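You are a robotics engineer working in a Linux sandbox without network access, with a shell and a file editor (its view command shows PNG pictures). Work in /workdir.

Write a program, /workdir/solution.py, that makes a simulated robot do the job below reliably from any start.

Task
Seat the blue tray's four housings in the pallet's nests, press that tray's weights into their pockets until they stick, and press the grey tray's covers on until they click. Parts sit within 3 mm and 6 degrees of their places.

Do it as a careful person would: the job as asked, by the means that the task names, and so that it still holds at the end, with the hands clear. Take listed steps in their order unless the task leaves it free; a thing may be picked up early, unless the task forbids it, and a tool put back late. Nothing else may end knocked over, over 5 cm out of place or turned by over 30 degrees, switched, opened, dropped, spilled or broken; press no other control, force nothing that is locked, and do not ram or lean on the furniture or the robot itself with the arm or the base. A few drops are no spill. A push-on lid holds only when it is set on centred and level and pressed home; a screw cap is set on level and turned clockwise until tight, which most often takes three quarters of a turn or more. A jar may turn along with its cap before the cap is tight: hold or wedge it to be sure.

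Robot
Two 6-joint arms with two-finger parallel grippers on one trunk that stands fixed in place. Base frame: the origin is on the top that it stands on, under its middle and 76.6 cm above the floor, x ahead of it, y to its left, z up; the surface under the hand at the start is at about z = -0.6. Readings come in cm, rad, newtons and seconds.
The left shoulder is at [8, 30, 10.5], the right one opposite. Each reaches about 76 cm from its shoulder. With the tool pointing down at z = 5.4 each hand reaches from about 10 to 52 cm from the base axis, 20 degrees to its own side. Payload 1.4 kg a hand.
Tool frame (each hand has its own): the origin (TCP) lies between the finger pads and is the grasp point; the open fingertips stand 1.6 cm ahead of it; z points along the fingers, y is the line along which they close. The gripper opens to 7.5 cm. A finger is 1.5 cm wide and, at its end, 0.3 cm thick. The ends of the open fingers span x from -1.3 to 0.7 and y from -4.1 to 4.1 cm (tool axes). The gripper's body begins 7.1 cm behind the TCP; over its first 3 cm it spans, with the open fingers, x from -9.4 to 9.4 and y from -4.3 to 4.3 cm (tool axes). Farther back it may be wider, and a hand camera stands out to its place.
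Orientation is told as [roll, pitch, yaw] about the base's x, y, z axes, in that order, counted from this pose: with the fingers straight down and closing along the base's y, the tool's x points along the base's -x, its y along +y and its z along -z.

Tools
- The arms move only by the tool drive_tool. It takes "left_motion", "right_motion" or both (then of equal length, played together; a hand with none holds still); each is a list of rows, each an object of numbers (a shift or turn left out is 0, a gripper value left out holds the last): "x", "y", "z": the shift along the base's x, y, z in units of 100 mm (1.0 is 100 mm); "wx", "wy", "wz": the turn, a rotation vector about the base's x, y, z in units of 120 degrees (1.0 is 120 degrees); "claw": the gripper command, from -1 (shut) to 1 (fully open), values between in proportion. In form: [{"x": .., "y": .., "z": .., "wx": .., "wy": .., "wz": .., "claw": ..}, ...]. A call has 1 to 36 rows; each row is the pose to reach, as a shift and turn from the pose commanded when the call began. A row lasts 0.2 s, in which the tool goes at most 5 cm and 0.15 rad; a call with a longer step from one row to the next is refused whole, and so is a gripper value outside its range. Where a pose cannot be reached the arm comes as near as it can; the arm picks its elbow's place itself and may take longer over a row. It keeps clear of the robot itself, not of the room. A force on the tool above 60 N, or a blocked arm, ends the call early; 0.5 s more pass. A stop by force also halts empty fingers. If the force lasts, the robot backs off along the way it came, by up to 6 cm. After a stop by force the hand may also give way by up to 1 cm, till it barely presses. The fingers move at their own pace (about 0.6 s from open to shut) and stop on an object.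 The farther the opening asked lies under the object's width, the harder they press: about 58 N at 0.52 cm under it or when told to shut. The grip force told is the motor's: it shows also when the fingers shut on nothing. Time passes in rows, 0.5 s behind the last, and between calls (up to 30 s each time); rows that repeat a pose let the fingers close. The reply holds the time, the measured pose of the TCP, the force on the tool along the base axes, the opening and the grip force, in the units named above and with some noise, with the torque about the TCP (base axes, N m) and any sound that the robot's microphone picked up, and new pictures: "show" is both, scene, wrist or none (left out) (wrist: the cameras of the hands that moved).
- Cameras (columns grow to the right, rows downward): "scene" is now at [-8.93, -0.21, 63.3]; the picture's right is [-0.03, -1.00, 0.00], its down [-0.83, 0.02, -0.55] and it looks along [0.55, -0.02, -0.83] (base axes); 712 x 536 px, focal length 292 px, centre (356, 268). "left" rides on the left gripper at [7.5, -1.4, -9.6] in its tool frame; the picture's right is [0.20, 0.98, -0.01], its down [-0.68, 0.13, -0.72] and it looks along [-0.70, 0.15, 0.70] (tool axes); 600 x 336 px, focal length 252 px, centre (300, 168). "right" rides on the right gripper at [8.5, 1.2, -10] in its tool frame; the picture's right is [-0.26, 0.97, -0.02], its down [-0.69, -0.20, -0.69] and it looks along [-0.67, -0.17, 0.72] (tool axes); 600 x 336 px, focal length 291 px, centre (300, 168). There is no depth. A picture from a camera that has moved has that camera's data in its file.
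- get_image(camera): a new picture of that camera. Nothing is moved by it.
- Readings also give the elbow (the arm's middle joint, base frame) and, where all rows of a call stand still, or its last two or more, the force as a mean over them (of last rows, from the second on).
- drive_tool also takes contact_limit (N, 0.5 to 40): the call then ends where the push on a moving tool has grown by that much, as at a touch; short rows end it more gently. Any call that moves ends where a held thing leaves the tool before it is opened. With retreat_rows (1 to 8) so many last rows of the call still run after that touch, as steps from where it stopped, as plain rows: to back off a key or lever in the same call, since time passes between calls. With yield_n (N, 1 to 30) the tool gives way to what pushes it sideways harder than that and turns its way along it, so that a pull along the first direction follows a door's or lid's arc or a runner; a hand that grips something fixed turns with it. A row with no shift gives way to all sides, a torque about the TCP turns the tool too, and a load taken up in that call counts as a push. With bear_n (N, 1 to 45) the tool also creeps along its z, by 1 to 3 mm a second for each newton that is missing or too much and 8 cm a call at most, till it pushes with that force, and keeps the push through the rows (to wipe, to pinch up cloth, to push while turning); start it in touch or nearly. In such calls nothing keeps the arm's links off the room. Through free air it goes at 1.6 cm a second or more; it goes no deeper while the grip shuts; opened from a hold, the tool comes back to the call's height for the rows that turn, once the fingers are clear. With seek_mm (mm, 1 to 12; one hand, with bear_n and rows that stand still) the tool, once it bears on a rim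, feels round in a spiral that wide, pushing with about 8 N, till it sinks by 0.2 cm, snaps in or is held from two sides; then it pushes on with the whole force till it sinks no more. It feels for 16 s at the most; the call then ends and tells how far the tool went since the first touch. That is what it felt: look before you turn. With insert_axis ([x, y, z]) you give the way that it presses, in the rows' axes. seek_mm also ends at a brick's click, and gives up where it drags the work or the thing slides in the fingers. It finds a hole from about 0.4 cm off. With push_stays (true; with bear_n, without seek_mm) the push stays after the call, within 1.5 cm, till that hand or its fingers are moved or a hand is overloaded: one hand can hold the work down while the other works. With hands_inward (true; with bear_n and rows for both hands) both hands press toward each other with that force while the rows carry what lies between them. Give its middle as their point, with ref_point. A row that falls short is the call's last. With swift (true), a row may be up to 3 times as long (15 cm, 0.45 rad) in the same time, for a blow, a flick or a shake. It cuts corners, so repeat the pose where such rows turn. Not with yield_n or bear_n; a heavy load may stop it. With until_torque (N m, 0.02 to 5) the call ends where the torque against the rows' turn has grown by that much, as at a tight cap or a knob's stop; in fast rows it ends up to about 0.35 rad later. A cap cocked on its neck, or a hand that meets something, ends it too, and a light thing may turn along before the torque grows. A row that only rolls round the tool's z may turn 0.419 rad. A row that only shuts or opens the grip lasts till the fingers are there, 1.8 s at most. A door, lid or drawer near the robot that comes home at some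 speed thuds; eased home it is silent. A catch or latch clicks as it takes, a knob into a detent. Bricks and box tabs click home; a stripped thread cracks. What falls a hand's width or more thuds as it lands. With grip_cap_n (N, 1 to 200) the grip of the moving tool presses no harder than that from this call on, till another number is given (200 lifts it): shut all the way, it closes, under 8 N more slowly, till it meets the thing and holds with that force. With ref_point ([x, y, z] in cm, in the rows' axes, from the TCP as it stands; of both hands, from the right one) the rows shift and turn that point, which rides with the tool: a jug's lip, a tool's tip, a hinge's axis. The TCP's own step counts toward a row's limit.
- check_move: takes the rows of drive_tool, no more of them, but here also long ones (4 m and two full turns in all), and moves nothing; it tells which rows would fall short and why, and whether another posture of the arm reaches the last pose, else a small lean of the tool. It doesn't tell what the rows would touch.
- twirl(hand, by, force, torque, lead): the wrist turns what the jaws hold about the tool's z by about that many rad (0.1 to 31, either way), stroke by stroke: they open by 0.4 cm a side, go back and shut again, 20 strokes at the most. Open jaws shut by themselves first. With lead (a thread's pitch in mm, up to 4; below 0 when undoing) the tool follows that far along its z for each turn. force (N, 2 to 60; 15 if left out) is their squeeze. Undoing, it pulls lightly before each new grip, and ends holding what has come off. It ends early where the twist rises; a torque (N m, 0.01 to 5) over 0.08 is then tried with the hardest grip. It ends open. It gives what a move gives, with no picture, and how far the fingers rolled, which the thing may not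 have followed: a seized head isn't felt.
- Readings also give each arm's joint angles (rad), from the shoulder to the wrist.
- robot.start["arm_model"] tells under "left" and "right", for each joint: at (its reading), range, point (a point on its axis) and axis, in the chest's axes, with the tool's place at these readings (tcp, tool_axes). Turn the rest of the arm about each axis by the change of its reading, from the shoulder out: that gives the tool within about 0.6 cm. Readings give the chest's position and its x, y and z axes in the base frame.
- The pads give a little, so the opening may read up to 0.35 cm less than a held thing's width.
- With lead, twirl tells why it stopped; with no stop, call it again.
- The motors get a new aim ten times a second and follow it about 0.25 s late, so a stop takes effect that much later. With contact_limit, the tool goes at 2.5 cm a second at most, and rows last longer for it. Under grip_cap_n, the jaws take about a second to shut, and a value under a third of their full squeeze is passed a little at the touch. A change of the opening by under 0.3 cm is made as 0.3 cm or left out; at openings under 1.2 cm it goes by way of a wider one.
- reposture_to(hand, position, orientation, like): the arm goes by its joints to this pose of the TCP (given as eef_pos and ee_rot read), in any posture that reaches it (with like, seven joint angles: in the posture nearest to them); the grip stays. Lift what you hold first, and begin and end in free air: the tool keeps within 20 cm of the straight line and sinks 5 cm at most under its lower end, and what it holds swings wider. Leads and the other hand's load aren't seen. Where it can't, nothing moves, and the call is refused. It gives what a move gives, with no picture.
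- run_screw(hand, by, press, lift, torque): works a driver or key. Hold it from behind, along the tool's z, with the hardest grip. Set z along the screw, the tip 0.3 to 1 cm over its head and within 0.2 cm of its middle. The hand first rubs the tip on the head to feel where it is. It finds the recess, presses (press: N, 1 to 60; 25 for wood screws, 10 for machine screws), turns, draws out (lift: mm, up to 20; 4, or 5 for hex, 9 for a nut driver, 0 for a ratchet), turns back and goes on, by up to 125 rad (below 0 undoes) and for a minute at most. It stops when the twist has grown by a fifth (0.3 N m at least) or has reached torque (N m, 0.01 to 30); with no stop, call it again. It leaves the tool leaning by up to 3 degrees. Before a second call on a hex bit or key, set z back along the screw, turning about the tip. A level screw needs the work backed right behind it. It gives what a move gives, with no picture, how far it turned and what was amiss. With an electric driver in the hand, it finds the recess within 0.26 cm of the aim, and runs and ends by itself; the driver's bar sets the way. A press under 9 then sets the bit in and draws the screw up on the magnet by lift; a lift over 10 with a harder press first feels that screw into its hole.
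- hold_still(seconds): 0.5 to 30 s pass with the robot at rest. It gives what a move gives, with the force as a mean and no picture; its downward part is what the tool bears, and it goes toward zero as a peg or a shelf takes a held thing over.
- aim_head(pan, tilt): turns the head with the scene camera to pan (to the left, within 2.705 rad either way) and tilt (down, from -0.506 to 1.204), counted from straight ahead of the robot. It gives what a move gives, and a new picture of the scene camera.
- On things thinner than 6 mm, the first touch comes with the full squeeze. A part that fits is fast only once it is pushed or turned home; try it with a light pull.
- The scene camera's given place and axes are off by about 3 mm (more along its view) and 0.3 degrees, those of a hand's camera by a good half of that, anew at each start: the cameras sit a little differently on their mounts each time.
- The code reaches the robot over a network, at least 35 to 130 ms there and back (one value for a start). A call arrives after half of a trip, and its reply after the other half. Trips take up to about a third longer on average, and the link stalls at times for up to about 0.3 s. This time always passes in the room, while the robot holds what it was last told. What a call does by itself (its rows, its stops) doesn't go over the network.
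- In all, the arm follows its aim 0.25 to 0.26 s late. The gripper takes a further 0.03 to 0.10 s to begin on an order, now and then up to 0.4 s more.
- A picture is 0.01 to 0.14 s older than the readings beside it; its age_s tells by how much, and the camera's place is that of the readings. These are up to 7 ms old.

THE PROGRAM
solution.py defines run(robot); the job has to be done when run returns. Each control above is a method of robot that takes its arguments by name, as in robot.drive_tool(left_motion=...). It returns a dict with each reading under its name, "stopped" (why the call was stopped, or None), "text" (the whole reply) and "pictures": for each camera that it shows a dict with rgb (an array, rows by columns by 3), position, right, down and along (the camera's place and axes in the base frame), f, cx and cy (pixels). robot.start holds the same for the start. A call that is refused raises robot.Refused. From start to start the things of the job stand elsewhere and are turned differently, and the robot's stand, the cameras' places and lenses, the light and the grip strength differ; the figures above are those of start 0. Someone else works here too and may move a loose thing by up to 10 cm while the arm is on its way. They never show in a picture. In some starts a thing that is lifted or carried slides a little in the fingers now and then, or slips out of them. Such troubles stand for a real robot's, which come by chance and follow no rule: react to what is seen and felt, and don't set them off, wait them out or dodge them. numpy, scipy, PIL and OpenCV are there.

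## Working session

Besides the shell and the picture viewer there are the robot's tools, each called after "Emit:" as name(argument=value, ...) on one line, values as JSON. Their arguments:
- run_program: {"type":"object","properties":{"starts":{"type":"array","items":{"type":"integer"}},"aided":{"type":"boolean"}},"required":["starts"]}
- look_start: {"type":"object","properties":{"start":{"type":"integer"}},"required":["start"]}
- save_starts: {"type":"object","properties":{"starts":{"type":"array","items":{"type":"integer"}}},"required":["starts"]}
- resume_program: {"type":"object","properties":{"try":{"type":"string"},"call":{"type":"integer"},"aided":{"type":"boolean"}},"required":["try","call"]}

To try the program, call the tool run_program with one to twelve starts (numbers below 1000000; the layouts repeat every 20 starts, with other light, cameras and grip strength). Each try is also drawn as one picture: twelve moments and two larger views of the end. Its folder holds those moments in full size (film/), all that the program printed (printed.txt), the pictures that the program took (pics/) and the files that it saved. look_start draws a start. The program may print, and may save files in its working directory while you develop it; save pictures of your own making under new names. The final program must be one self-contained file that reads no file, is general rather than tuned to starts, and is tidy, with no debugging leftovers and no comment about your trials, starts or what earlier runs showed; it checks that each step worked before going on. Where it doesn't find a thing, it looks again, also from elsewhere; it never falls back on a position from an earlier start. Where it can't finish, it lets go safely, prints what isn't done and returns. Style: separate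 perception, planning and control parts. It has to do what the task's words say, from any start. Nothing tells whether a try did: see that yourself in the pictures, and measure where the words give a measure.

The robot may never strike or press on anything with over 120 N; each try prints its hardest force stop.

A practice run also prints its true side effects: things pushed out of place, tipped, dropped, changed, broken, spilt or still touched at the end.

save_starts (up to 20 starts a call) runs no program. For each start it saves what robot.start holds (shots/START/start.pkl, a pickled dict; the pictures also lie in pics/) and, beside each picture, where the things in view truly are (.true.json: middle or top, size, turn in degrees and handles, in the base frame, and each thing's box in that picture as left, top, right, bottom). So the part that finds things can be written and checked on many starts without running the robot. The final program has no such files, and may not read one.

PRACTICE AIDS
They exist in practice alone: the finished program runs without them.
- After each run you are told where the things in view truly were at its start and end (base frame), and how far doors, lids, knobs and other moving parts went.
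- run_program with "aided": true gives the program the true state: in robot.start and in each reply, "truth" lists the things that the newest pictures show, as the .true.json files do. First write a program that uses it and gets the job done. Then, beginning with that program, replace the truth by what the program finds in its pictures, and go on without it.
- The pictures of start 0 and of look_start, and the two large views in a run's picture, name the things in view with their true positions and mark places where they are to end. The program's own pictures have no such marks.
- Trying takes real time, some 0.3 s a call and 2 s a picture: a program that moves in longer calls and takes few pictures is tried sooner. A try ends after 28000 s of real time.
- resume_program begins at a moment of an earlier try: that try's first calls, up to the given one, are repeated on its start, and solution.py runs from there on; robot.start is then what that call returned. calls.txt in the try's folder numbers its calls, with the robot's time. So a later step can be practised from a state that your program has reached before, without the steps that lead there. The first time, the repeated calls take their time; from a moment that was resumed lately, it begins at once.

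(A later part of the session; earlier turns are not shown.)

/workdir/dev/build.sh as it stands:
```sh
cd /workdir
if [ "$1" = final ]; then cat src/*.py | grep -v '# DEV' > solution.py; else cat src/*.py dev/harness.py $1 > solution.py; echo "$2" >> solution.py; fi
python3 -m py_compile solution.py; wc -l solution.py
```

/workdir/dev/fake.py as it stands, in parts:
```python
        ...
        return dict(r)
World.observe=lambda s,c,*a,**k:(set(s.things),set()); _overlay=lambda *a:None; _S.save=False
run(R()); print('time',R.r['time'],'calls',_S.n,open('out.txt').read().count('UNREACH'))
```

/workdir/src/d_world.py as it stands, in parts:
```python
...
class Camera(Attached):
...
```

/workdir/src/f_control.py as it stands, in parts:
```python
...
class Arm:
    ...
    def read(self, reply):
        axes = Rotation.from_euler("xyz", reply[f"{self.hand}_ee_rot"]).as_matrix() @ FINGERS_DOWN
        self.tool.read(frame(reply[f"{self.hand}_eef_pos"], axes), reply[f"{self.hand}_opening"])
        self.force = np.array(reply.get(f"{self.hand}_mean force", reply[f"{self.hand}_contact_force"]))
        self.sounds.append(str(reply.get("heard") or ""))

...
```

```bash
cd /workdir && cat src/e_planning.py src/b_shapes.py
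```

```text
# =============================================================================
# Planning: grasps, pairings and routes
# =============================================================================

FINGERS_DOWN = np.diag([-1.0, 1.0, -1.0])
HALF_TURNS = level((0, 0, 0), np.array([0, np.pi]))
NO_WAY = 1000.0
LEANS = (0, 6, -6, 12, -12, 18, -18, 24, -24)


def tool_pose(tip, yaw, lean=0):
    """The tool with its fingertips at a point, turned about the vertical and leaning about its closing line."""
    return frame(tip, rot(UP * yaw * DEG) @ rot([0, -lean * DEG, 0]) @ FINGERS_DOWN) @ frame(-FINGERTIP)


@dataclass
class Grasp:
    pose: np.ndarray            # of the tool, in the part's frame
    width: float
    opening: float              # on the way in and out
    cost: float


def grasps_from(options):
    return [Grasp(tool_pose(tip, yaw, lean), width, opening, cost + (lean / 10) ** 2)
            for tip, yaw, width, opening, cost in options for lean in LEANS]


GRASPS = {
    HOUSING: grasps_from([((0, y, -1.5), yaw, 0.35, 2.2, 0) for y in (-4.1, 4.1) for yaw in (0, 180)]),
    WEIGHT: grasps_from([((0, 0, -0.38), yaw, 2.2, 3.1, 0) for yaw in (0, 180)]
                        + [((0, 0, -0.38), yaw, 4.4, 5.3, 2) for yaw in (90, -90)]),
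    COVER: grasps_from([((0, 0, 0.25), yaw, 2.25, 3.2, 0) for yaw in range(0, 360, 15)]),
}
PRESSES = grasps_from([((0, 0, 0), yaw, 0, 0, 0) for yaw in range(0, 360, 15)])


@dataclass
class Seat:
    """A place for a part: its final one in the pallet or a housing, or a spot to put it down on the way."""
    parent: Located
    anchor: np.ndarray

    @property
    def final(self):
        return isinstance(self.parent, Thing)

    @property
    def pose(self):
        return self.parent.pose @ self.anchor

    def offset(self, part):
        """How a part lies against this seat: sideways and upward in cm, tilt and turn in degrees."""
        local = inv(self.pose) @ part.pose
        turn = (yaw_of(local) / DEG + 90) % 180 - 90
        return np.array([norm(origin(local) * FLAT), local[2, 3], tilt_of(local) / DEG, abs(turn)])


def in_the_way(thing, shape, pose):
    """Whether, seen from above, a thing overlaps a part of that shape at that pose."""
    a, b, _ = shape.slices[0]
    footprint = np.concatenate([oval(k * a, k * b, 0, count=24).points for k in (0.2, 0.5, 0.75, 1)])
    return thing.shape.contains(apply(inv(thing.pose) @ pose, footprint) * FLAT - 5 * UP, 0.3).any()


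def in_steps(poses, step):
    """The way through the poses, without the first, in steps that one row can make."""
    way = []
    for a, b in zip(poses, poses[1:]):
        shift, turn = origin(b) - origin(a), rotvec(b @ inv(a))
        count = int(max(norm(shift) / step, norm(turn) / 0.14)) + 1
        shares = np.arange(1, count + 1)[:, None] / count
        way.extend(frame(origin(a) + shares * shift, rot(shares * turn) @ a[:3, :3]))
    return way


def within_reach(chain, poses):
    """The poses, each leaning outward as far as the wrist's range asks for."""
    for _ in range(12):
        joints, margin = chain.inverse(poses)
        excess = np.where(margin > -1, np.clip(joints[:, 3] - chain.high[3] + 0.035, 0, 0.2), 0.2)
        if excess.max() < 0.01:
            break
        axes = unit(np.cross(origin(poses) - chain.points[0], UP))
        poses = frame(origin(poses), rot(axes * 0.55 * excess[:, None]) @ poses[:, :3, :3])
    return poses


class Planner:
    RELAY_COST, FAR_HAND_COST, FAILED_HAND_COST = 4.0, 1.0, 2.0
    TRIES = 7                   # for one part

    def __init__(self, world):
        self.world = world
        self.leaflet = None
        self.cleared = []       # spots on the trays from which a part has gone
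        self.tried = defaultdict(list)      # the hands that have gone for each part

    def fouls(self, poses):
        """For each tool pose, by how much the hand would come too near the leaflet."""
        if self.leaflet is None:
            return np.zeros(len(poses))
        points = apply(inv(self.leaflet) @ poses, hand_hull())
        before = points @ unit(np.cross(LEAFLET_RISE, (0, 1, 0)))
        beside = abs(points[..., 1] + LEAFLET_WIDTH / 2) - LEAFLET_WIDTH / 2
        return np.maximum(1.5 - np.maximum(before, beside).min(-1), 0)

    def crowding(self, poses, openings, ignored):
        """For each tool pose, how much of the fingers would lie in or close to other things (0 to 1)."""
        points = np.array([[(x, side * (opening / 2 + out), z) for side in (-1, 1)
                            for z, far, out in ((1.55, -0.45, 0.26), (0.2, -1.6, 0.5), (-1.2, -2.9, 0.75), (-3, -4, 1.5))
                            for x in (far, 0.7)] for opening in openings])
        points = apply(poses, points)
        hits = np.zeros(len(poses))
        for thing in self.world.things:
            if thing not in ignored:
                local = apply(inv(thing.pose), points)
                hits += np.mean([thing.shape.contains(local, gap).any(-1) for gap in (-0.5, -0.2, 0, 0.2)], axis=0)
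        return hits

    def costs(self, tool, place, grasps, ignored):
        """How awkward each grasp is on a part at that place."""
        poses = place @ np.array([grasp.pose for grasp in grasps])
        joints, margin = tool.joints_for(shifted(poses, UP))
        cost = (np.maximum(0.2 - margin, 0) * 10) ** 2 + 0.2 * joints[:, 5] ** 2
        cost += (np.maximum(1.15 - joints[:, 2], 0) / 0.3) ** 2
        cost += 8 * self.crowding(poses, [grasp.opening for grasp in grasps], ignored) + 3 * self.fouls(poses) ** 2
        return np.where(margin > 0.03, cost, NO_WAY)

    def taking_costs(self, tool, shape, pose, part):
        return self.costs(tool, pose, GRASPS[shape], [part]) + [grasp.cost for grasp in GRASPS[shape]]

    def putting_costs(self, tool, shape, seat, parts):
        return np.array([self.costs(tool, seat.pose @ turn, GRASPS[shape], parts) for turn in HALF_TURNS])

    def best_grasp(self, tool, part, seat):
        """The cost of the best way for a tool to bring a part to a seat, its grasp, and the seat turned to suit."""
        cost = self.taking_costs(tool, part.shape, part.pose, part) + self.putting_costs(tool, part.shape, seat, [part])
        turn, best = np.unravel_index(cost.argmin(), cost.shape)
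        return cost.min(), GRASPS[part.shape][best], Seat(seat.parent, seat.anchor @ HALF_TURNS[turn])

    def best_press(self, tool, place, part):
        """The tool pose, against a part, with which it is best pressed on at that place."""
        poses = np.array([press.pose for press in PRESSES])
        cost = self.costs(tool, place, PRESSES, [part]) + [press.cost for press in PRESSES]
        cost += 3 * norm(rotvec(inv(tool.pose) @ place @ poses))
        return poses[cost.argmin()]

    def free_spots(self, shape):
        spots = [Seat(self.world.table, level(place + shape.foot * UP, yaw * DEG))
                 for place in self.cleared for yaw in (-45, 0, 45, 90)]
        lying = [thing for thing in self.world.things if not isinstance(thing.parent, Tool)]
        return [spot for spot in spots if not any(in_the_way(thing, shape, spot.pose) for thing in lying)]

    def best_spot(self, tool, part):
        """Where a tool can best put down the part that it holds; None if nowhere."""
        grasp = [Grasp(inv(part.pose) @ tool.pose, tool.opening, tool.opening + 1, 0)]
        spots = [Seat(spot.parent, spot.anchor @ turn) for spot in self.free_spots(part.shape) for turn in HALF_TURNS]
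        cost = [self.costs(tool, spot.pose, grasp, [part])[0] + apart(spot.pose, part.pose) / 20 for spot in spots]
        return spots[np.argmin(cost)] if spots and min(cost) < NO_WAY else None

    def note_taking(self, part):
        if part.parent is self.world.table and part.shape is not WEIGHT and not part.strayed:
            self.cleared.append(origin(inv(self.world.table.pose) @ part.pose) - part.shape.foot * UP)

    def loose_parts(self):
        return [thing for thing in self.world.things if thing.shape in PARTS and not thing.fast]

    def open_seats(self, shape):
        """The seats that are ready for a part of that shape."""
        def has(seat, kind):
            return any(part.fast and apart(part.pose, seat.pose) < 3 for part in self.world.all(kind))

        height = SEAT_HEIGHT[shape] * UP
        if shape is HOUSING:
            seats = [Seat(self.world.pallet, frame(nest + height)) for nest in NESTS]
        else:
            seats = [Seat(housing, frame(height)) for housing in self.world.all(HOUSING) if housing.fast]
        given_up = [part for part in self.loose_parts() if len(self.tried[part]) >= self.TRIES]
        return [seat for seat in seats if not has(seat, shape) and (shape is not COVER or has(seat, WEIGHT))
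                and not any(in_the_way(part, HOUSING, seat.pose) for part in given_up)]

    def next_move(self):
        """The hand, part and seat of the move to make now, or None. Housings go before weights before covers."""
        for shape in PARTS:
            parts = [part for part in self.loose_parts() if part.shape is shape and len(self.tried[part]) < self.TRIES]
            seats = self.open_seats(shape)
            move = parts and seats and self.first_move(shape, parts, seats)
            if move:
                hand, part, _ = move
                self.tried[part].append(hand)
                return move
        return None

    def first_move(self, shape, parts, seats):
        """Pairs parts with seats, directly or by way of a spot where they change hands, and picks a pair."""
        hands, tools = zip(*self.world.tools.items())
        spots = self.free_spots(shape)
        sources = [(part.pose, part) for part in parts] + [(spot.pose, None) for spot in spots]
        taking = np.array([[self.taking_costs(tool, shape, *source) for source in sources] for tool in tools])
        putting = np.array([[self.putting_costs(tool, shape, seat, parts).min(0) for seat in seats + spots]
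                            for tool in tools])
        by_hand = (taking[:, :, None] + putting[:, None]).min(-1)
        by_hand[hands.index("left" if shape is COVER else "right")] += self.FAR_HAND_COST
        for i, part in enumerate(parts):
            for hand in self.tried[part][1:]:
                by_hand[hands.index(hand), i] += self.FAILED_HAND_COST
        single, p, s = by_hand.min(0), len(parts), len(seats)
        relayed = single[:p, s:, None] + single[None, p:, :s] + self.RELAY_COST
        ways = np.concatenate([single[:p, None, :s], relayed], 1)
        lengths = np.array([[apart(part.pose, seat.pose) for seat in seats] for part in parts])
        urgent = np.array([[bool(self.tried[part]) or part.strayed] for part in parts])
        cost = ways.min(1) - 100 * (lengths < 5) - 50 * urgent
        pairs = [pair for pair in zip(*linear_sum_assignment(cost + (lengths / 50) ** 2)) if cost[pair] < NO_WAY / 2]
        if not pairs:
            return None
        stock = frame(np.mean([origin(part.pose) for part in parts], axis=0))
        i, j = min(pairs, key=lambda pair: cost[pair] - 0.3 * apart(stock, seats[pair[1]].pose))
        way = ways[i, :, j].argmin()
        goal = s + way - 1 if way else j
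        return hands[by_hand[:, i, goal].argmin()], parts[i], (seats + spots)[goal]

    def places_to_search(self):
        """Where a hand's camera should look: where missing things last were, then all along the work area."""
        world = self.world
        middle = origin(world.pallet.pose) if world.pallet in world.things else np.array([30.0, 0, 0])
        places = [last for last in world.missing.values() if last is not None]
        if len(places) < len(world.missing):
            places += [middle + (x, y, 0) for x, y in ((0, -26), (0, 0), (0, 26), (14, 26))]
        return [place * FLAT + origin(world.table.pose) for place in places]

    def viewpoint(self, camera, place, distance, turn):
        """A tool pose, turned by so many degrees from the arm, at which its camera has a place in clear view."""
        tool = camera.parent
        x, y, _ = place - tool.chain.points[0]
        in_view = origin(inv(tool.pose) @ camera.pose @ frame(distance * unit(np.array([0, -0.25, 1]))))
        pose = tool_pose(place, np.arctan2(y, x) / DEG + turn)
        for _ in range(3):
            pose = within_reach(tool.chain, (frame(place, pose[:3, :3]) @ frame(-in_view))[None])[0]
        while self.fouls(pose[None])[0]:
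            pose = shifted(pose, (-1, 0, 0.3))
        return pose

    def safe_height(self, tool, goal):
        """How high the tool has to go between here and the goal to pass over everything with its load."""
        load = self.world.held_by(tool)
        hanging = max([FINGERTIP[2]] + [tool.pose[2, 3] - thing.pose[2, 3] + thing.shape.foot for thing in load])
        width = max([2.0] + [apart(tool.pose, thing.pose) + thing.shape.slices[0][0] for thing in load])
        way = frame(np.linspace(origin(tool.pose), origin(goal), 20))
        tops = [thing.pose[2, 3] + thing.shape.top + 5 * np.sin(tilt_of(thing.pose)) for thing in self.world.things
                if thing not in load and apart(way, thing.pose).min() < width + 10]
        return max(tops + [self.world.table.pose[2, 3] + PALLET.foot]) + hanging + 1.3

    def route(self, tool, goal, height):
        """The tool's readings on a way up to a height, round the arm's base and down to the goal."""
        chain, ends = tool.chain, np.array([tool.pose, goal])
        lifts = np.maximum(height - ends[:, 2, 3], 0)[:, None] * UP
        ends = within_reach(chain, np.array([tool.reading, tool.reading_for(goal)]))
        tops = within_reach(chain, shifted(ends, lifts))
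        joints = chain.inverse(tops)[0]
        count = int(max(apart(*tops) / 3.2, norm(rotvec(inv(tops[0]) @ tops[1])) / 0.125,
                        abs(joints[1] - joints[0]).max() / 0.18)) + 2
        shares = np.linspace(0, 1, count)[:, None]
        axes = chain.forward(joints[0] + shares * (joints[1] - joints[0]))[0][:, :3, :3]
        x, y, z = (origin(tops) - chain.points[0]).T
        polar = np.c_[np.hypot(x, y), np.arctan2(y, x), z]
        radius, angle, z = (polar[0] + shares * (polar[1] - polar[0])).T
        arcs = []
        for inward in (0, 3, 6, 9):
            nearer = radius - inward * np.minimum(1, 1.5 * np.sin(np.pi * shares[:, 0]))
            arcs.append(frame(np.c_[nearer * np.cos(angle), nearer * np.sin(angle), z] + chain.points[0], axes))
        arc = min(arcs, key=lambda poses: self.fouls(poses @ inv(tool.reading) @ tool.pose).sum())
        return [ends[0], *within_reach(chain, arc), ends[1]]


# =============================================================================
# Shapes of the parts and of the fingers
# =============================================================================

# What the inner side of an edge looks like against the outer side. BAND is the
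# housing's rim: a narrow grey strip with black inside it.
DARK, LIGHT, COOL, WARM, BAND = np.eye(5)
BAND_WIDTH = 0.16
NEAR, ALL, FAR = 1, 0, -1
OVAL, SQUARE = 2.245, 12.0


@dataclass
class Outline:
    """Points on edges that run counter-clockwise, and from which side they show."""
    points: np.ndarray
    tangents: np.ndarray
    cues: np.ndarray
    sides: np.ndarray

    def __len__(self):
        return len(self.points)

    def __getitem__(self, which):
        return Outline(*(field[which] for field in vars(self).values()))

    def moved(self, shift):
        return Outline(self.points + shift, self.tangents, self.cues, self.sides)

    def thinned(self, count):
        return self[np.unique(np.linspace(0, len(self) - 1, count).astype(int))]

    def shown_to(self, eye):
        facing = (np.cross(self.tangents, UP) * unit(eye - self.points)).sum(-1)
        return self.sides * (facing - 0.05) >= 0


def joined(*outlines):
    return Outline(*map(np.concatenate, zip(*(vars(each).values() for each in outlines))))


def oval(a, b, z, cue=DARK, side=ALL, count=80):
    angles = (np.arange(count) + 0.5) * 2 * np.pi / count
    circle = np.c_[np.cos(angles), np.sin(angles)]
    points = circle * [a, b] / np.linalg.norm(circle, OVAL, axis=1, keepdims=True)
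    points = np.c_[points, np.full(count, z)]
    tangents = unit(np.roll(points, -1, 0) - np.roll(points, 1, 0))
    return Outline(points, tangents, np.tile(cue, (count, 1)), np.full(count, side))


def polyline(corners, step, cue, side=ALL):
    corners, pieces = np.array(corners, float), []
    for a, b in zip(corners, corners[1:]):
        count = max(3, round(norm(b - a) / step))
        pieces.append(Outline(np.linspace(a, b, count + 2)[1:-1], np.tile(unit(b - a), (count, 1)),
                              np.tile(cue, (count, 1)), np.full(count, side)))
    return joined(*pieces)


def oblong(a, b, z, step, cue, side=ALL):
    return polyline([(a, b, z), (-a, b, z), (-a, -b, z), (a, -b, z), (a, b, z)], step, cue, side)


def within(points, a, b, power=OVAL):
    return abs(points[..., 0] / a) ** power + abs(points[..., 1] / b) ** power < 1


@dataclass(eq=False)
class Shape:
    """A thing's form. Its origin lies in the middle of its main edge, x along its length."""
    name: str
    outline: Outline
    slices: list                # level sections (half length, half width, z), the widest first
    foot: float                 # how far it reaches below the origin
    top: float = 0.0            # and above it
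    rest: float = 0.0           # the origin's usual height over the table
    hollow: float = 0.0         # how deep one can look into it
    power: float = OVAL
    middles: tuple = ((0, 0, 0),)
    from_afar: Outline = None   # what shows of it when its fine edges don't

    def hides(self, points, eye, own):
        """Which of the points, its own or another thing's, it keeps from the eye (all in its own frame)."""
        hidden = np.zeros(len(points), bool)
        rays = (eye - points) / np.maximum(eye[2] - points[:, 2:], 1e-3)
        for middle in self.middles:
            ends = points - middle
            behind = np.any([(ends[:, 2] < z - (0.3 if own else 0))
                             & within(ends + rays * (z - ends[:, 2:]), a + 0.15, b + 0.15, self.power)
                             for a, b, z in self.slices], axis=0)
            in_hollow = ((ends[:, 2] > -self.hollow) & within(ends, 4.9, 3.85)
                         & within(ends - rays * ends[:, 2:], 4.9, 3.85))
            hidden |= behind & ~in_hollow
        return hidden

    def contains(self, points, gap):
        """Which of the points lie in its body or within a gap of its sides."""
        (a, b, z), inside = self.slices[0], False
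        for middle in self.middles:
            ends = points - middle
            in_hollow = (ends[..., 2] > -self.hollow) & within(ends, a - 0.5 - gap, b - 0.5 - gap)
            inside = inside | (within(ends, a + gap, b + gap, self.power) & (ends[..., 2] < z) & ~in_hollow)
        return inside


NESTS = tuple((x, y, 0) for x in (-6.25, 6.25) for y in (-5.25, 5.25))
NEST = joined(oval(5.82, 4.76, -0.03, LIGHT + WARM, FAR, 48), oval(5.82, 4.76, -0.15, LIGHT + WARM, NEAR, 48),
              oval(5.285, 4.23, 0, DARK, count=48), oval(3.845, 2.79, -1.365, COOL, count=48))
PALLET = Shape("pallet", joined(*map(NEST.moved, NESTS), oblong(12.58, 10.53, -1.44, 1.4, LIGHT)),
               [(5.85, 4.8, 0)], foot=2.55, rest=2.55, hollow=1.5, middles=NESTS)
HOUSING = Shape("housing", oval(5.222, 4.164, 0, BAND, count=120),
                [(5.3, 4.25, 0), (5.3, 4.25, -1.9), (4.4, 3.4, -3.0)], foot=3.6, rest=4.4, hollow=2.1,
                from_afar=joined(oval(5.2, 4.15, 0, DARK, FAR), oval(5.05, 4.0, -1.8, DARK, NEAR)))
WEIGHT = Shape("weight", joined(oblong(2.205, 1.105, 0, 0.22, LIGHT + WARM, FAR),
                                oblong(2.2, 1.1, -0.04, 0.22, LIGHT + WARM, NEAR)),
               [(2.2, 1.1, 0)], foot=0.5, rest=2.08, power=SQUARE)
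COVER = Shape("cover", joined(oval(5.32, 4.265, 0, LIGHT, FAR), oval(5.335, 4.28, -0.07, LIGHT, NEAR),
                              oval(2.96, 1.91, 0.23, DARK, count=48)),
              [(5.35, 4.3, 0.1), (5.1, 4.05, -0.85), (1.15, 1.15, 0.9)], foot=0.85, top=0.9, rest=1.21)

# The leaflet stands behind the pallet and leans backward; its origin is its lower left corner.
LEAFLET_WIDTH, LEAFLET_RISE = 42.0, np.array([15.2, 0.0, 26.4])
LEAFLET = polyline([(0, 0, 0), (0, -LEAFLET_WIDTH, 0), LEAFLET_RISE - (0, LEAFLET_WIDTH, 0), LEAFLET_RISE, (0, 0, 0)],
                   1.0, LIGHT)

PARTS = (HOUSING, WEIGHT, COVER)
# Where each part's origin belongs: over its nest's top, or over its housing's rim.
SEAT_HEIGHT = {HOUSING: 2.25, WEIGHT: -1.5, COVER: 0.25}

FULLY_OPEN = 7.5
FINGERTIP = np.array([0.05, 0.0, 1.55])
# A finger's sections in the tool frame: z, x from, x to, thickness.
FINGER_SECTIONS = ((1.55, -0.45, 0.65, 0.26), (-1.22, -2.9, 0.67, 0.74),
                   (-5.6, -4.0, 0.69, 2.56), (-7.5, -4.0, 0.69, 2.6))


def open_fingers():
    """The outline that the fully open fingers show to the hand's camera."""
    corners = np.array([(-3.0, 0.08, -1.35), (-0.45, 0.01, 1.51), (0.55, 0.02, 1.55), (0.65, 0.26, 1.55),
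                        (0.667, 0.742, -1.22), (0.686, 2.557, -5.6)]) + [0, FULLY_OPEN / 2, 0]
    return joined(polyline(corners[::-1], 0.3, DARK), polyline(corners * [1, -1, 1], 0.3, DARK))


def hand_hull():
    """Points all over the hand above its fingers: its rail, body, camera and wrist."""
    boxes = (((-9.4, -7, 7, 9.4), (-2.5, 2.5), (-7, -10)), ((-4.3, 0, 4.3), (-6, -3, 3, 6), (-5.5, -9)),
             ((7, 11), (-3.5, 3.5), (-9, -13)), ((-4, 0, 4), (-4, 0, 4), (-13, -17, -21)))
    return np.array([point for box in boxes for point in itertools.product(*box)])


def gripper_blocks(opening):
    """The gripper as convex blocks, each given by its corners in the tool frame."""
    blocks = [list(itertools.product((-9.4, 0.3), (-4.6, 4.6), (-6.9, -9.0)))]
    for side in (-1, 1):
        for pair in zip(FINGER_SECTIONS, FINGER_SECTIONS[1:]):
            blocks.append([(x, side * (opening / 2 + y), z)
                           for z, x0, x1, thick in pair for x in (x0, x1) for y in (0, thick)])
    return np.array(blocks)
```

```bash
cd /workdir && cat src/a_geometry.py src/c_vision.py; cat dev/harness.py
```

```text
"""Seats four speaker housings in a pallet and fits their weights and covers.

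Lengths are in cm, angles in rad, and poses are 4 x 4 matrices (or stacks of them).
"""
import itertools
from collections import defaultdict
from dataclasses import dataclass

import cv2
import numpy as np
from scipy.linalg import block_diag
from scipy.optimize import linear_sum_assignment
from scipy.spatial.transform import Rotation

# =============================================================================
# Geometry
# =============================================================================

DEG = np.pi / 180
UP = np.array([0.0, 0.0, 1.0])
FLAT = np.array([1.0, 1.0, 0.0])


def norm(vectors):
    return np.linalg.norm(vectors, axis=-1)


def unit(vectors):
    return vectors / np.maximum(norm(vectors), 1e-9)[..., None]


def rot(vector):
    return Rotation.from_rotvec(vector).as_matrix()


def rotvec(pose):
    return Rotation.from_matrix(pose[..., :3, :3]).as_rotvec()


def orthonormal(matrix):
    u, _, vt = np.linalg.svd(np.array(matrix, float))
    return u @ vt


def frame(place=(0, 0, 0), axes=np.eye(3)):
    pose = np.zeros(np.broadcast_shapes(np.shape(place)[:-1], axes.shape[:-2]) + (4, 4))
    pose[..., :3, :3], pose[..., :3, 3], pose[..., 3, 3] = axes, place, 1
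    return pose


def level(place, yaw=0.0):
    return frame(place, rot(np.multiply.outer(yaw, UP)))


def origin(pose):
    return pose[..., :3, 3]


def inv(pose):
    return np.linalg.inv(pose)


def apply(pose, points):
    return np.asarray(points) @ pose[..., :3, :3].swapaxes(-1, -2) + pose[..., None, :3, 3]


def shifted(pose, shift):
    return frame(origin(pose) + shift, pose[..., :3, :3])


def twist(six):
    """The pose given by a shift and a rotation vector."""
    return frame(six[..., :3], rot(six[..., 3:]))


def untwist(pose):
    return np.concatenate([origin(pose), rotvec(pose)], -1)


def yaw_of(pose):
    return np.arctan2(pose[..., 1, 0], pose[..., 0, 0])


def tilt_of(pose):
    return np.arccos(np.clip(abs(pose[..., 2, 2]), 0, 1))


def apart(a, b):
    """The distance of two poses as seen from above."""
    return norm((origin(a) - origin(b)) * FLAT)


class Chain:
    """The kinematics of one arm as its motors see it."""
    JOINTS = [0, 1, 3, 4, 5, 6]

    def __init__(self, start, hand):
        model, chest = start["arm_model"][hand], np.array(start["chest position"])
        self.home = np.array(model["at"])[self.JOINTS]
        self.low, self.high = np.array(model["range"])[self.JOINTS].T
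        self.points = np.array(model["point"])[self.JOINTS] + chest
        self.axes = unit(np.array(model["axis"], float)[self.JOINTS])
        self.tool = frame(model["tcp"] + chest, orthonormal(model["tool_axes"]).T)

    def forward(self, joints):
        """The tool's pose, and how it shifts and turns with each joint."""
        turns = rot(((joints - self.home)[..., None] * self.axes).reshape(-1, 3)).reshape(joints.shape + (3, 3))
        links = frame(self.points, turns) @ frame(-self.points)
        for k in range(1, 6):
            links[..., k, :, :] = links[..., k - 1, :, :] @ links[..., k, :, :]
        tool = links[..., 5, :, :] @ self.tool
        axes = (links[..., :3, :3] @ self.axes[..., None])[..., 0]
        levers = origin(tool)[..., None, :] - origin(links @ frame(self.points))
        return tool, np.concatenate([np.cross(axes, levers), axes], -1)

    def swung(self, tool, shift):
        """The tool's pose after a small shift that is made with the wrist at rest."""
        joints = self.inverse(tool)[0]
        before, slopes = self.forward(joints)
        joints[:3] += np.linalg.solve(slopes[:3, :3].T, shift)
        return self.forward(joints)[0] @ inv(before) @ tool

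    def inverse(self, tool, joints=None):
        """The joint angles for tool poses, and how far they stay inside their ranges (below 0: no way)."""
        if joints is None:
            x, y, _ = np.moveaxis(origin(tool) - self.points[0], -1, 0)
            joints = np.broadcast_to(self.home, tool.shape[:-2] + (6,)).copy()
            joints[..., 0] += np.arctan2(y, x) * self.axes[0, 2]
            upright, slopes = self.forward(joints)
            joints[..., 5] += (rotvec(tool @ inv(upright)) * slopes[..., 5, 3:]).sum(-1)
        scale = np.repeat([1.0, 20.0], 3)
        for _ in range(30):
            reached, slopes = self.forward(joints)
            error = np.concatenate([origin(tool) - origin(reached), rotvec(tool @ inv(reached))], -1) * scale
            if abs(error).max() < 1e-3:
                break
            slopes = slopes * scale
            step = np.linalg.solve(slopes @ slopes.swapaxes(-1, -2) + 0.1 * np.eye(6), slopes @ error[..., None])[..., 0]
            joints = joints + step / np.maximum(1, abs(step).max(-1, keepdims=True) / 0.4)
        margin = np.minimum(joints - self.low, self.high - joints).min(-1)
        return joints, np.where(norm(error) < 0.05, margin, -1.0)


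# =============================================================================
# Perception: edges in one picture
# =============================================================================

class Picture:
    """A camera picture, with the means to find edges of a given kind in it."""
    DIRECTIONS = 16

    def __init__(self, data):
        self.rgb = cv2.GaussianBlur(np.asarray(data["rgb"], np.float32), (0, 0), 0.6)
        self.size = np.array(self.rgb.shape[1::-1])
        self.focal = data["f"]
        self.centre = np.array([data["cx"], data["cy"]]) - 0.5
        self.told = frame(data["position"], orthonormal([data["right"], data["down"], data["along"]]).T)
        self.blocked = np.zeros(self.rgb.shape[:2], np.uint8)
        self._gaps = None

    def pixels(self, points):
        return points[..., :2] / np.maximum(points[..., 2:], 0.5) * self.focal + self.centre

    def at(self, image, pixels):
        where = np.clip(pixels + 0.5, 0, self.size - 1).astype(int)
        return image[where[..., 1], where[..., 0]]

    def shows(self, pixels):
        return ((pixels > 3) & (pixels < self.size - 4)).all(-1) & (self.at(self.blocked, pixels) == 0)

    def block_out(self, blocks):
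        self.blocked[:] = 0
        for corners in self.pixels(blocks):
            cv2.fillConvexPoly(self.blocked, cv2.convexHull(np.round(corners).astype(np.int32)), 1)
        self.blocked = cv2.dilate(self.blocked, np.ones((9, 9), np.uint8))

    def trace(self, pose, outline):
        """An outline's pixels, their outward normals, and how they shift with a twist of its pose."""
        points = apply(pose, outline.points)
        depth = np.maximum(points[:, 2], 0.5)
        slope = np.zeros((len(points), 2, 3))
        slope[:, 0, 0] = slope[:, 1, 1] = self.focal / depth
        slope[:, :, 2] = -points[:, :2] * (self.focal / depth ** 2)[:, None]
        slope = slope @ pose[:3, :3]
        normals = unit((slope @ outline.tangents[..., None])[..., 0])[:, ::-1] * [-1, 1]
        turning = np.cross(outline.points[:, None], slope)
        return self.pixels(points), normals, np.concatenate([slope, turning], 2)

    def edge_gaps(self, pixels, normals, cues):
        """How far each pixel lies from an edge of its direction and kind."""
        if self._gaps is None:
            self._gaps = np.array(list(self._gap_maps()))
        count = self.DIRECTIONS
        direction = np.round(np.arctan2(normals[..., 1], normals[..., 0]) * count / (2 * np.pi)).astype(int)
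        x, y = np.moveaxis(np.clip(pixels + 0.5, 0, self.size - 1).astype(int), -1, 0)
        kinds = cues.argmax(1) % 4, (4 - cues[:, ::-1].argmax(1)) % 4
        return np.minimum(*(self._gaps[kind // 2 * count + (direction + kind * count // 2) % count, y, x]
                            for kind in kinds))

    def _gap_maps(self):
        smooth = cv2.GaussianBlur(self.rgb, (0, 0), 0.7)
        light = smooth.mean(2)
        for channel in (light, smooth[..., 0] - smooth[..., 2]):
            gx, gy = (cv2.Sobel(channel, cv2.CV_32F, *way) / (light + 40) * 1250 for way in ((1, 0), (0, 1)))
            rows, columns = np.nonzero(
                cv2.Canny(gx.astype(np.int16), gy.astype(np.int16), 120, 200, L2gradient=True))
            angles = np.arctan2(gy[rows, columns], gx[rows, columns])
            for direction in np.arange(self.DIRECTIONS) * 2 * np.pi / self.DIRECTIONS:
                alike = np.cos(angles - direction) > 0.88
                free = np.ones(light.shape, np.uint8)
                free[rows[alike], columns[alike]] = 0
                yield cv2.distanceTransform(free, cv2.DIST_L2, 3)

    def nearest_edges(self, pixels, normals, cues, widths, reach):
        """The offset along each normal to the likeliest edge of its kind, and that edge's strength."""
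        offsets = np.arange(-reach - 0.5, reach + 0.6, 0.5)

        def colours(beyond):
            grid = pixels[:, None] + (offsets + np.reshape(beyond, (-1, 1)))[..., None] * normals[:, None]
            along = normals[:, None, ::-1] * [1, -1]
            return np.mean([cv2.remap(self.rgb, (grid + k * along).astype(np.float32), None, cv2.INTER_CUBIC,
                                      borderMode=cv2.BORDER_REPLICATE) for k in (-1.5, 0, 1.5)], axis=0)

        if cues[0] @ BAND:
            response = band_response(lambda beyond: colours(beyond).mean(2), widths)
        else:
            response = step_response(colours(-0.5), colours(0.5), cues)
        before, here, after = response[:, :-2], response[:, 1:-1], response[:, 2:]
        offsets = offsets[1:-1]
        merit = ((here >= before) & (here > after)) * here / (here + 0.08) * np.exp(-0.5 * (offsets / reach) ** 2)
        best = np.arange(len(pixels)), merit.argmax(1)
        found = merit[best] > 0
        fine = 0.25 * (after - before)[best] / np.maximum((2 * here - before - after)[best], 1e-6)
        return offsets[best[1]] + fine * found, here[best] * found

    def balanced(self):
        """The colours without the camera's cast, with white at about 1."""
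        colours = self.rgb.reshape(-1, 3)
        light = colours.mean(1)
        pale = colours[(light >= np.median(light)) & (colours.max(1) < 250) & (np.ptp(colours, axis=1) < 0.25 * light)]
        cast = np.median(pale / pale.mean(1, keepdims=True), axis=0) if len(pale) else 1
        return self.rgb / cast / np.percentile(light, 97)


def step_response(inner, outer, cues):
    """Steps of shade and hue, weighted as in linear light, so that blur doesn't make bright things look larger."""
    def warmth(colours):
        return (colours[..., 0] - colours[..., 2]) / (colours.mean(2) + 40)

    inside, outside = inner.mean(2), outer.mean(2)
    middle = (inside.max(1) + inside.min(1))[:, None] / 2
    lighter, warmer = (outside - inside) / (middle + 40), warmth(outer) - warmth(inner)
    steps = norm(np.maximum(np.stack([lighter, -lighter, warmer, -warmer], 2), 0) * cues[:, None, :4])
    return steps * (np.maximum((inside + outside) / 2 + 10, 0) / (abs(middle) + 10)) ** 1.2


def band_response(light, widths):
    """Matches the two steps on either side of a grey band; the band's own shade is fitted, too."""
    half = widths / 2
    inside, outside = light(-half - 2), light(half + 2)
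    inner_step, outer_step = light(0.5 - half) - light(-0.5 - half), light(half + 0.5) - light(half - 0.5)
    overlap = np.exp(-(widths[:, None] / 2) ** 2)
    scale = (inside.min(1) + outside.max(1))[:, None] / 2 + 50
    responses = []
    for shade in np.median(inside.min(1)) + np.geomspace(15, 120, 10):
        rise, onward = np.maximum(shade - inside, 5), outside - shade
        size = np.sqrt(rise ** 2 + onward ** 2 + 2 * rise * onward * overlap + 1)
        responses.append(np.maximum(rise * inner_step + onward * outer_step, 0) / size / scale)
    return max(responses, key=lambda response: response.max(1).sum())


EDGE_NOISE = 0.9                # pixels; generous, as neighbouring points err alike


@dataclass
class Fit:
    pose: np.ndarray            # in the camera's frame
    covariance: np.ndarray
    support: float              # the share of the outline that lies on edges


def rough_twist(picture, outline, pose, covariance):
    """Searches the likely twists of a pose, ever more finely, for one that puts the outline on edges."""
    outline = outline.thinned(120)
    pixels, normals, slope = picture.trace(pose, outline)
    basis = np.linalg.cholesky(covariance)
    _, sizes, modes = np.linalg.svd((slope @ basis).reshape(-1, 6), full_matrices=False)
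    basis, sizes = basis @ modes.T, sizes / np.sqrt(len(outline)) + 1e-6
    if sizes[0] < 0.7:
        return np.zeros(6)
    shifts = (slope @ basis).reshape(-1, 6).T
    chance = np.random.default_rng(0)
    trials = chance.normal(size=(int(np.clip(250 * sizes[0], 500, 5000)), 6))
    trials *= np.where(sizes > 0.4 * sizes[0], 1.4, 0.8)
    for tolerance in np.geomspace(max(2.5, sizes[0] / 2), 2, 4 + int(2 * np.sqrt(sizes[0]))):
        moved = pixels + (trials @ shifts).reshape(len(trials), -1, 2)
        misses = np.minimum(picture.edge_gaps(moved, normals, outline.cues) / tolerance, 1)
        cost = np.where(picture.shows(moved), misses, 0.7).mean(1) + 0.004 * norm(trials) ** 2
        best = trials[np.argsort(cost)[:40]]
        scatter = chance.normal(size=(480, 6)) * np.minimum(0.6, 0.25 * tolerance / sizes)
        trials = np.r_[best, np.repeat(best, 12, 0) + scatter]
    return basis @ best[0]


def fit_outline(picture, outline, pose, covariance):
    """Fits an outline that is expected at a pose. A seventh unknown lets all its edges swell alike."""
    prior = np.linalg.inv(block_diag(covariance, 0.35 ** 2))
    change = np.r_[rough_twist(picture, outline, pose, covariance), 0]
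    for reach, slack in ((3.5, 2.0), (3, 1.2), (2.5, 0.8), (2, 0.7)):
        pixels, normals, slope = picture.trace(pose @ twist(change[:6]), outline)
        across = np.c_[(normals[:, None] @ slope)[:, 0], np.ones(len(outline))]
        widths = BAND_WIDTH * abs((across[:, :3] * np.cross(outline.tangents, UP)).sum(1))
        offsets, strengths = picture.nearest_edges(pixels, normals, outline.cues, widths, reach)
        offsets = offsets - change[6]
        shown = picture.shows(pixels)
        trust = shown * strengths ** 2 / (strengths ** 2 + 0.02 ** 2)
        step = np.zeros(7)
        for _ in range(4):
            weights = trust / (1 + ((offsets - across @ step) / slack) ** 2) ** 2 / EDGE_NOISE ** 2
            knowledge = across.T @ (across * weights[:, None]) + prior
            step = np.linalg.solve(knowledge, across.T @ (weights * offsets) - prior @ change)
        change = np.r_[untwist(twist(change[:6]) @ twist(step[:6])), change[6] + step[6]]
    on_edge = (abs(offsets - across @ step) < 1) & (trust > 0.4)
    support = on_edge.sum() / max(shown.sum(), 0.8 * len(outline))
    Fit.dev = change[6], outline, offsets - across @ step, weights  # DEV
    return Fit(pose @ twist(change[:6]), np.linalg.inv(knowledge)[:6, :6], support)


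def sweep(picture, camera, outline, places):
    """Tries an outline at many level poses; yields those that match, the best first."""
    outline, view = outline.thinned(110), inv(camera)
    yaws = np.arange(-90, 90, 9) * DEG
    costs = np.ones((len(yaws), len(places)))
    middles = apply(view, places)[:, None].astype(np.float32)
    for cost, yaw in zip(costs, yaws):
        axes = (view @ level((0, 0, 0), yaw))[:3, :3].T
        points = middles + (outline.points @ axes).astype(np.float32)
        pixels = picture.pixels(points)
        normals = (picture.pixels(points + 0.1 * outline.tangents @ axes) - pixels)[..., ::-1] * [-1, 1]
        tolerance = np.maximum(2.5, 0.6 * picture.focal / middles[..., 2])
        misses = np.minimum(picture.edge_gaps(pixels, normals, outline.cues) / tolerance, 1)
        shown = outline.sides * (middles[:, 0] @ (np.cross(outline.tangents, UP) @ axes).T) <= 0
        cost[:] = (np.where(picture.shows(pixels), misses, 0.8) * shown).sum(1) / shown.sum(1)
    for _ in range(12):
        if costs.min(initial=1) > 0.7:
            return
        turn, best = np.unravel_index(costs.argmin(), costs.shape)
        yield level(places[best], yaws[turn])
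        costs[:, norm(places - places[best]) < 2] = 1


def colour_masks(picture):
    """For each shape, where the picture has its colour and where it has that of its tray."""
    colours = picture.balanced()
    red, green, blue = np.moveaxis(colours, 2, 0)
    light = colours.mean(2)
    is_blue = (blue > 1.2 * green) & (blue > 1.4 * red) & (blue > 0.12)
    is_grey = np.ptp(colours, axis=2) < 0.22 * light
    is_beige = (red > 1.05 * blue) & (red > 0.9 * green) & (light > 0.45)
    own = {PALLET: is_beige, HOUSING: (light < 0.3) & (np.ptp(colours, axis=2) < 0.07),
           WEIGHT: (light > 0.35) & (np.ptp(colours, axis=2) < 0.35 * light), COVER: is_grey & (light > 0.65)}
    return own, {HOUSING: is_blue, WEIGHT: is_blue, COVER: is_grey & (light > 0.15)}


def share_of(mask, picture, points):
    """The share of the points in view (in the camera's frame, along the last axis) that fall on a mask."""
    pixels = picture.pixels(points)
    shown = picture.shows(pixels)
    return (picture.at(mask, pixels) & shown).sum(-1) / np.maximum(shown.sum(-1), 0.6 * shown.shape[-1])



# ---- development harness (not part of the final program)
import sys as _sys, pickle as _pk, os as _os, time as _time, traceback as _tb
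np.set_printoptions(precision=2,suppress=True,linewidth=220)
_NM={'pallet':'nest pallet','housing':'speaker housing','weight':'ballast weight','cover':'housing cover'}
_CEN={'pallet':[0,0,-1.275],'housing':[0,0,-1.8],'weight':[0,0,-.25],'cover':[0,0,.05]}
class _S: f=None; log=[]; truth=None; fits=[]; job=None; n=0; save=True
def _w(*a): print(*a,file=_S.f)
def _nm(t): return f'{t.shape.name[0].upper()}{(t.slot[0]-91)//6}' if getattr(t,'shape',0) else 'leaf' if hasattr(t,'shape') else 'fing'
def note(kind,t,n,sup,surp,ch,slack): _S.fits.append(f"{_nm(t)}{'~' if slack else ''}:{n}/{sup:.2f}/{surp:.0f}")
def _true(t):
    T=[x for x in _S.truth or [] if x['name']==_NM[t.shape.name]]
    if not T: return None
    c=apply(t.pose,[_CEN[t.shape.name]])[0]; x=min(T,key=lambda x:norm(x['centre']-c)); tc=np.array(x['centre'])
    if t.shape is COVER: tc=tc-.25*np.array([np.cos(x['yaw']*DEG),np.sin(x['yaw']*DEG),0])
    return tc,c,x
class _Robot:
    def __init__(s,r): s._r=r; s.start=r.start; s.Refused=r.Refused; _S.log.append(('start',{},dict(r.start)))
    def __getattr__(s,name):
        def call(**kw):
            try: r=getattr(s._r,name)(**kw)
            except s.Refused as e: _w('REFUSED',name,e); _S.log.append((name,kw,str(e))); raise
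            _S.log.append((name,kw,dict(r))); _S.n+=1
            if r.get('truth'): _S.truth=r['truth']
            if name=='drive_tool':
                h='left' if 'left_motion' in kw else 'right'; st=[f.name for f in _tb.extract_stack()[-5:-2]]
                x=[l for l in r['text'].split('\n') if not l.startswith(('left_','right_','chest','head','stops so','time','left joints allow','right joints allow'))]
                w=_S.job.arms[h].wanted
                _w(f"  #{_S.n} t{r['time']:.0f} {'.'.join(st)} {h[0]}{len(kw[h+'_motion'])}",np.array(r[h+'_eef_pos']),'e',r[h+'_eef_pos']-origin(w),'F',np.round(r.get(h+'_mean force',r[h+'_contact_force'])).astype(int),'o',r[h+'_opening'],*x)
            return r
        return call
def _overlay(W,cam,seen,tag):
    im=(255*(np.clip(cam.picture.rgb,0,255)/255)**.7).astype(np.uint8); k=2; im=cv2.resize(im,None,fx=k,fy=k,interpolation=cv2.INTER_CUBIC)
    for t in W.things:
        o=W.visible_outline(cam,t)
        if o:
            for u in cam.picture.pixels(apply(inv(cam.pose)@t.pose,o.points[::1 if cam.parent else 2])): cv2.circle(im,tuple(np.round((u+.5)*k-.5).astype(int).tolist()),1,(0,255,0) if t in seen else (255,0,0),-1)
    cv2.putText(im,tag,(6,30),0,1,(255,255,0),2); _os.makedirs('ov',exist_ok=True); cv2.imwrite(f'ov/{_S.n:04d}.jpg',im[...,::-1],[1,88])
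def _install():
    ob=World.observe
    def observe(W,cam,*a,**k):
        if _S.fits: _w('   earlier fits',*_S.fits)
        _S.fits=[]; r=ob(W,cam,*a,**k); _w(f'  #{_S.n} LOOK',*_S.fits); _S.fits=[]
        if cam.parent:
            near=sorted([t for t in W.things if apart(t.pose,cam.parent.pose)<6 and t.shape is not PALLET],key=lambda t:t.slot[0]); o=[]
            for t in near:
                x=_true(t)
                if x: o+=[_nm(t),'err',x[1]-x[0],f"yaw {(yaw_of(t.pose)/DEG-x[2]['yaw']+90)%180-90:.1f} tilt {tilt_of(t.pose)/DEG:.1f}/{x[2]['tilt']}"]
                if t.parent is cam.parent: u=_S.job.world.belief.mean[t.slot]; o+=['inhand',np.r_[u[:3],u[3:]/DEG]]
            if o: _w('      ',*o)
        _overlay(W,cam,r[0],str(_S.n)); return r
    World.observe=observe
    def wrap(f,name):
        def g(self,*a,**k):
            T=isinstance(self,Transfer)
            _w('>','transfer' if name=='pick' else name,*([self.arm.hand,_nm(self.part),origin(self.seat.pose)] if T else []),*[x for x in a if isinstance(x,(str,tuple,np.ndarray))]); r=f(self,*a,**k)
            if T and name!='pick': _w('<','transfer' if name=='place' else name,'offset',self.seat.offset(self.part),origin(self.part.pose)-origin(self.seat.pose))
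            if name=='take_stock': _w('<',name,*_S.fits,'missing',*map(_nm,self.world.missing)); _S.fits=[]
            return r
        return g
    for C,names in((Job,'take_stock search_by_hand calibrate stand_down'),(Transfer,'pick place lower let_go confirm_snap')):
        for name in names.split(): setattr(C,name,wrap(getattr(C,name),name))
def run(robot):
    _S.f=open('out.txt','w',buffering=1); _install(); t0=_time.time(); c0=_time.process_time(); pr=print
    def both(*a,**k):
        if 'file' in k or not str(a[0]).startswith('Setback'): pr(*a,**k)
        if 'file' not in k: _w('PRINT',*a)
    globals()['print']=both
    try:
        _S.job=Job(_Robot(robot)); _S.job.run()
    except BaseException: _w(_tb.format_exc()); raise
    finally:
        print('real',round(_time.time()-t0),'cpu',round(_time.process_time()-c0))
        if _S.save: _pk.dump(_S.log,open('log.pkl','wb'))
```

```bash
cd /workdir && export OMP_NUM_THREADS=1 && python3 - <<'E'
s=open('dev/fake.py').read()
s=s.replace("World.observe=lambda","_tk=Camera.take; Camera.take=lambda s,d:None if s.parent and s.picture else _tk(s,d)\nWorld.observe=lambda")
open('dev/fake.py','w').write(s)
E
sh dev/build.sh && time python3 dev/fake.py 7 && time python3 dev/fake.py 0
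```

```text
1680 solution.py
All housings are seated, with their weights stuck and their covers clicked on.
real 30 cpu 29
time 373.20000000000044 calls 292 0
All housings are seated, with their weights stuck and their covers clicked on.
real 28 cpu 27
time 343.1500000000004 calls 287 0
real	0m30.129s
user	0m29.557s
sys	0m0.232s

real	0m28.594s
user	0m27.753s
sys	0m0.191s
```

```bash
cd /workdir && sh dev/build.sh dev/collect.py PLAN=0.75
```

```text
1710 solution.py
```

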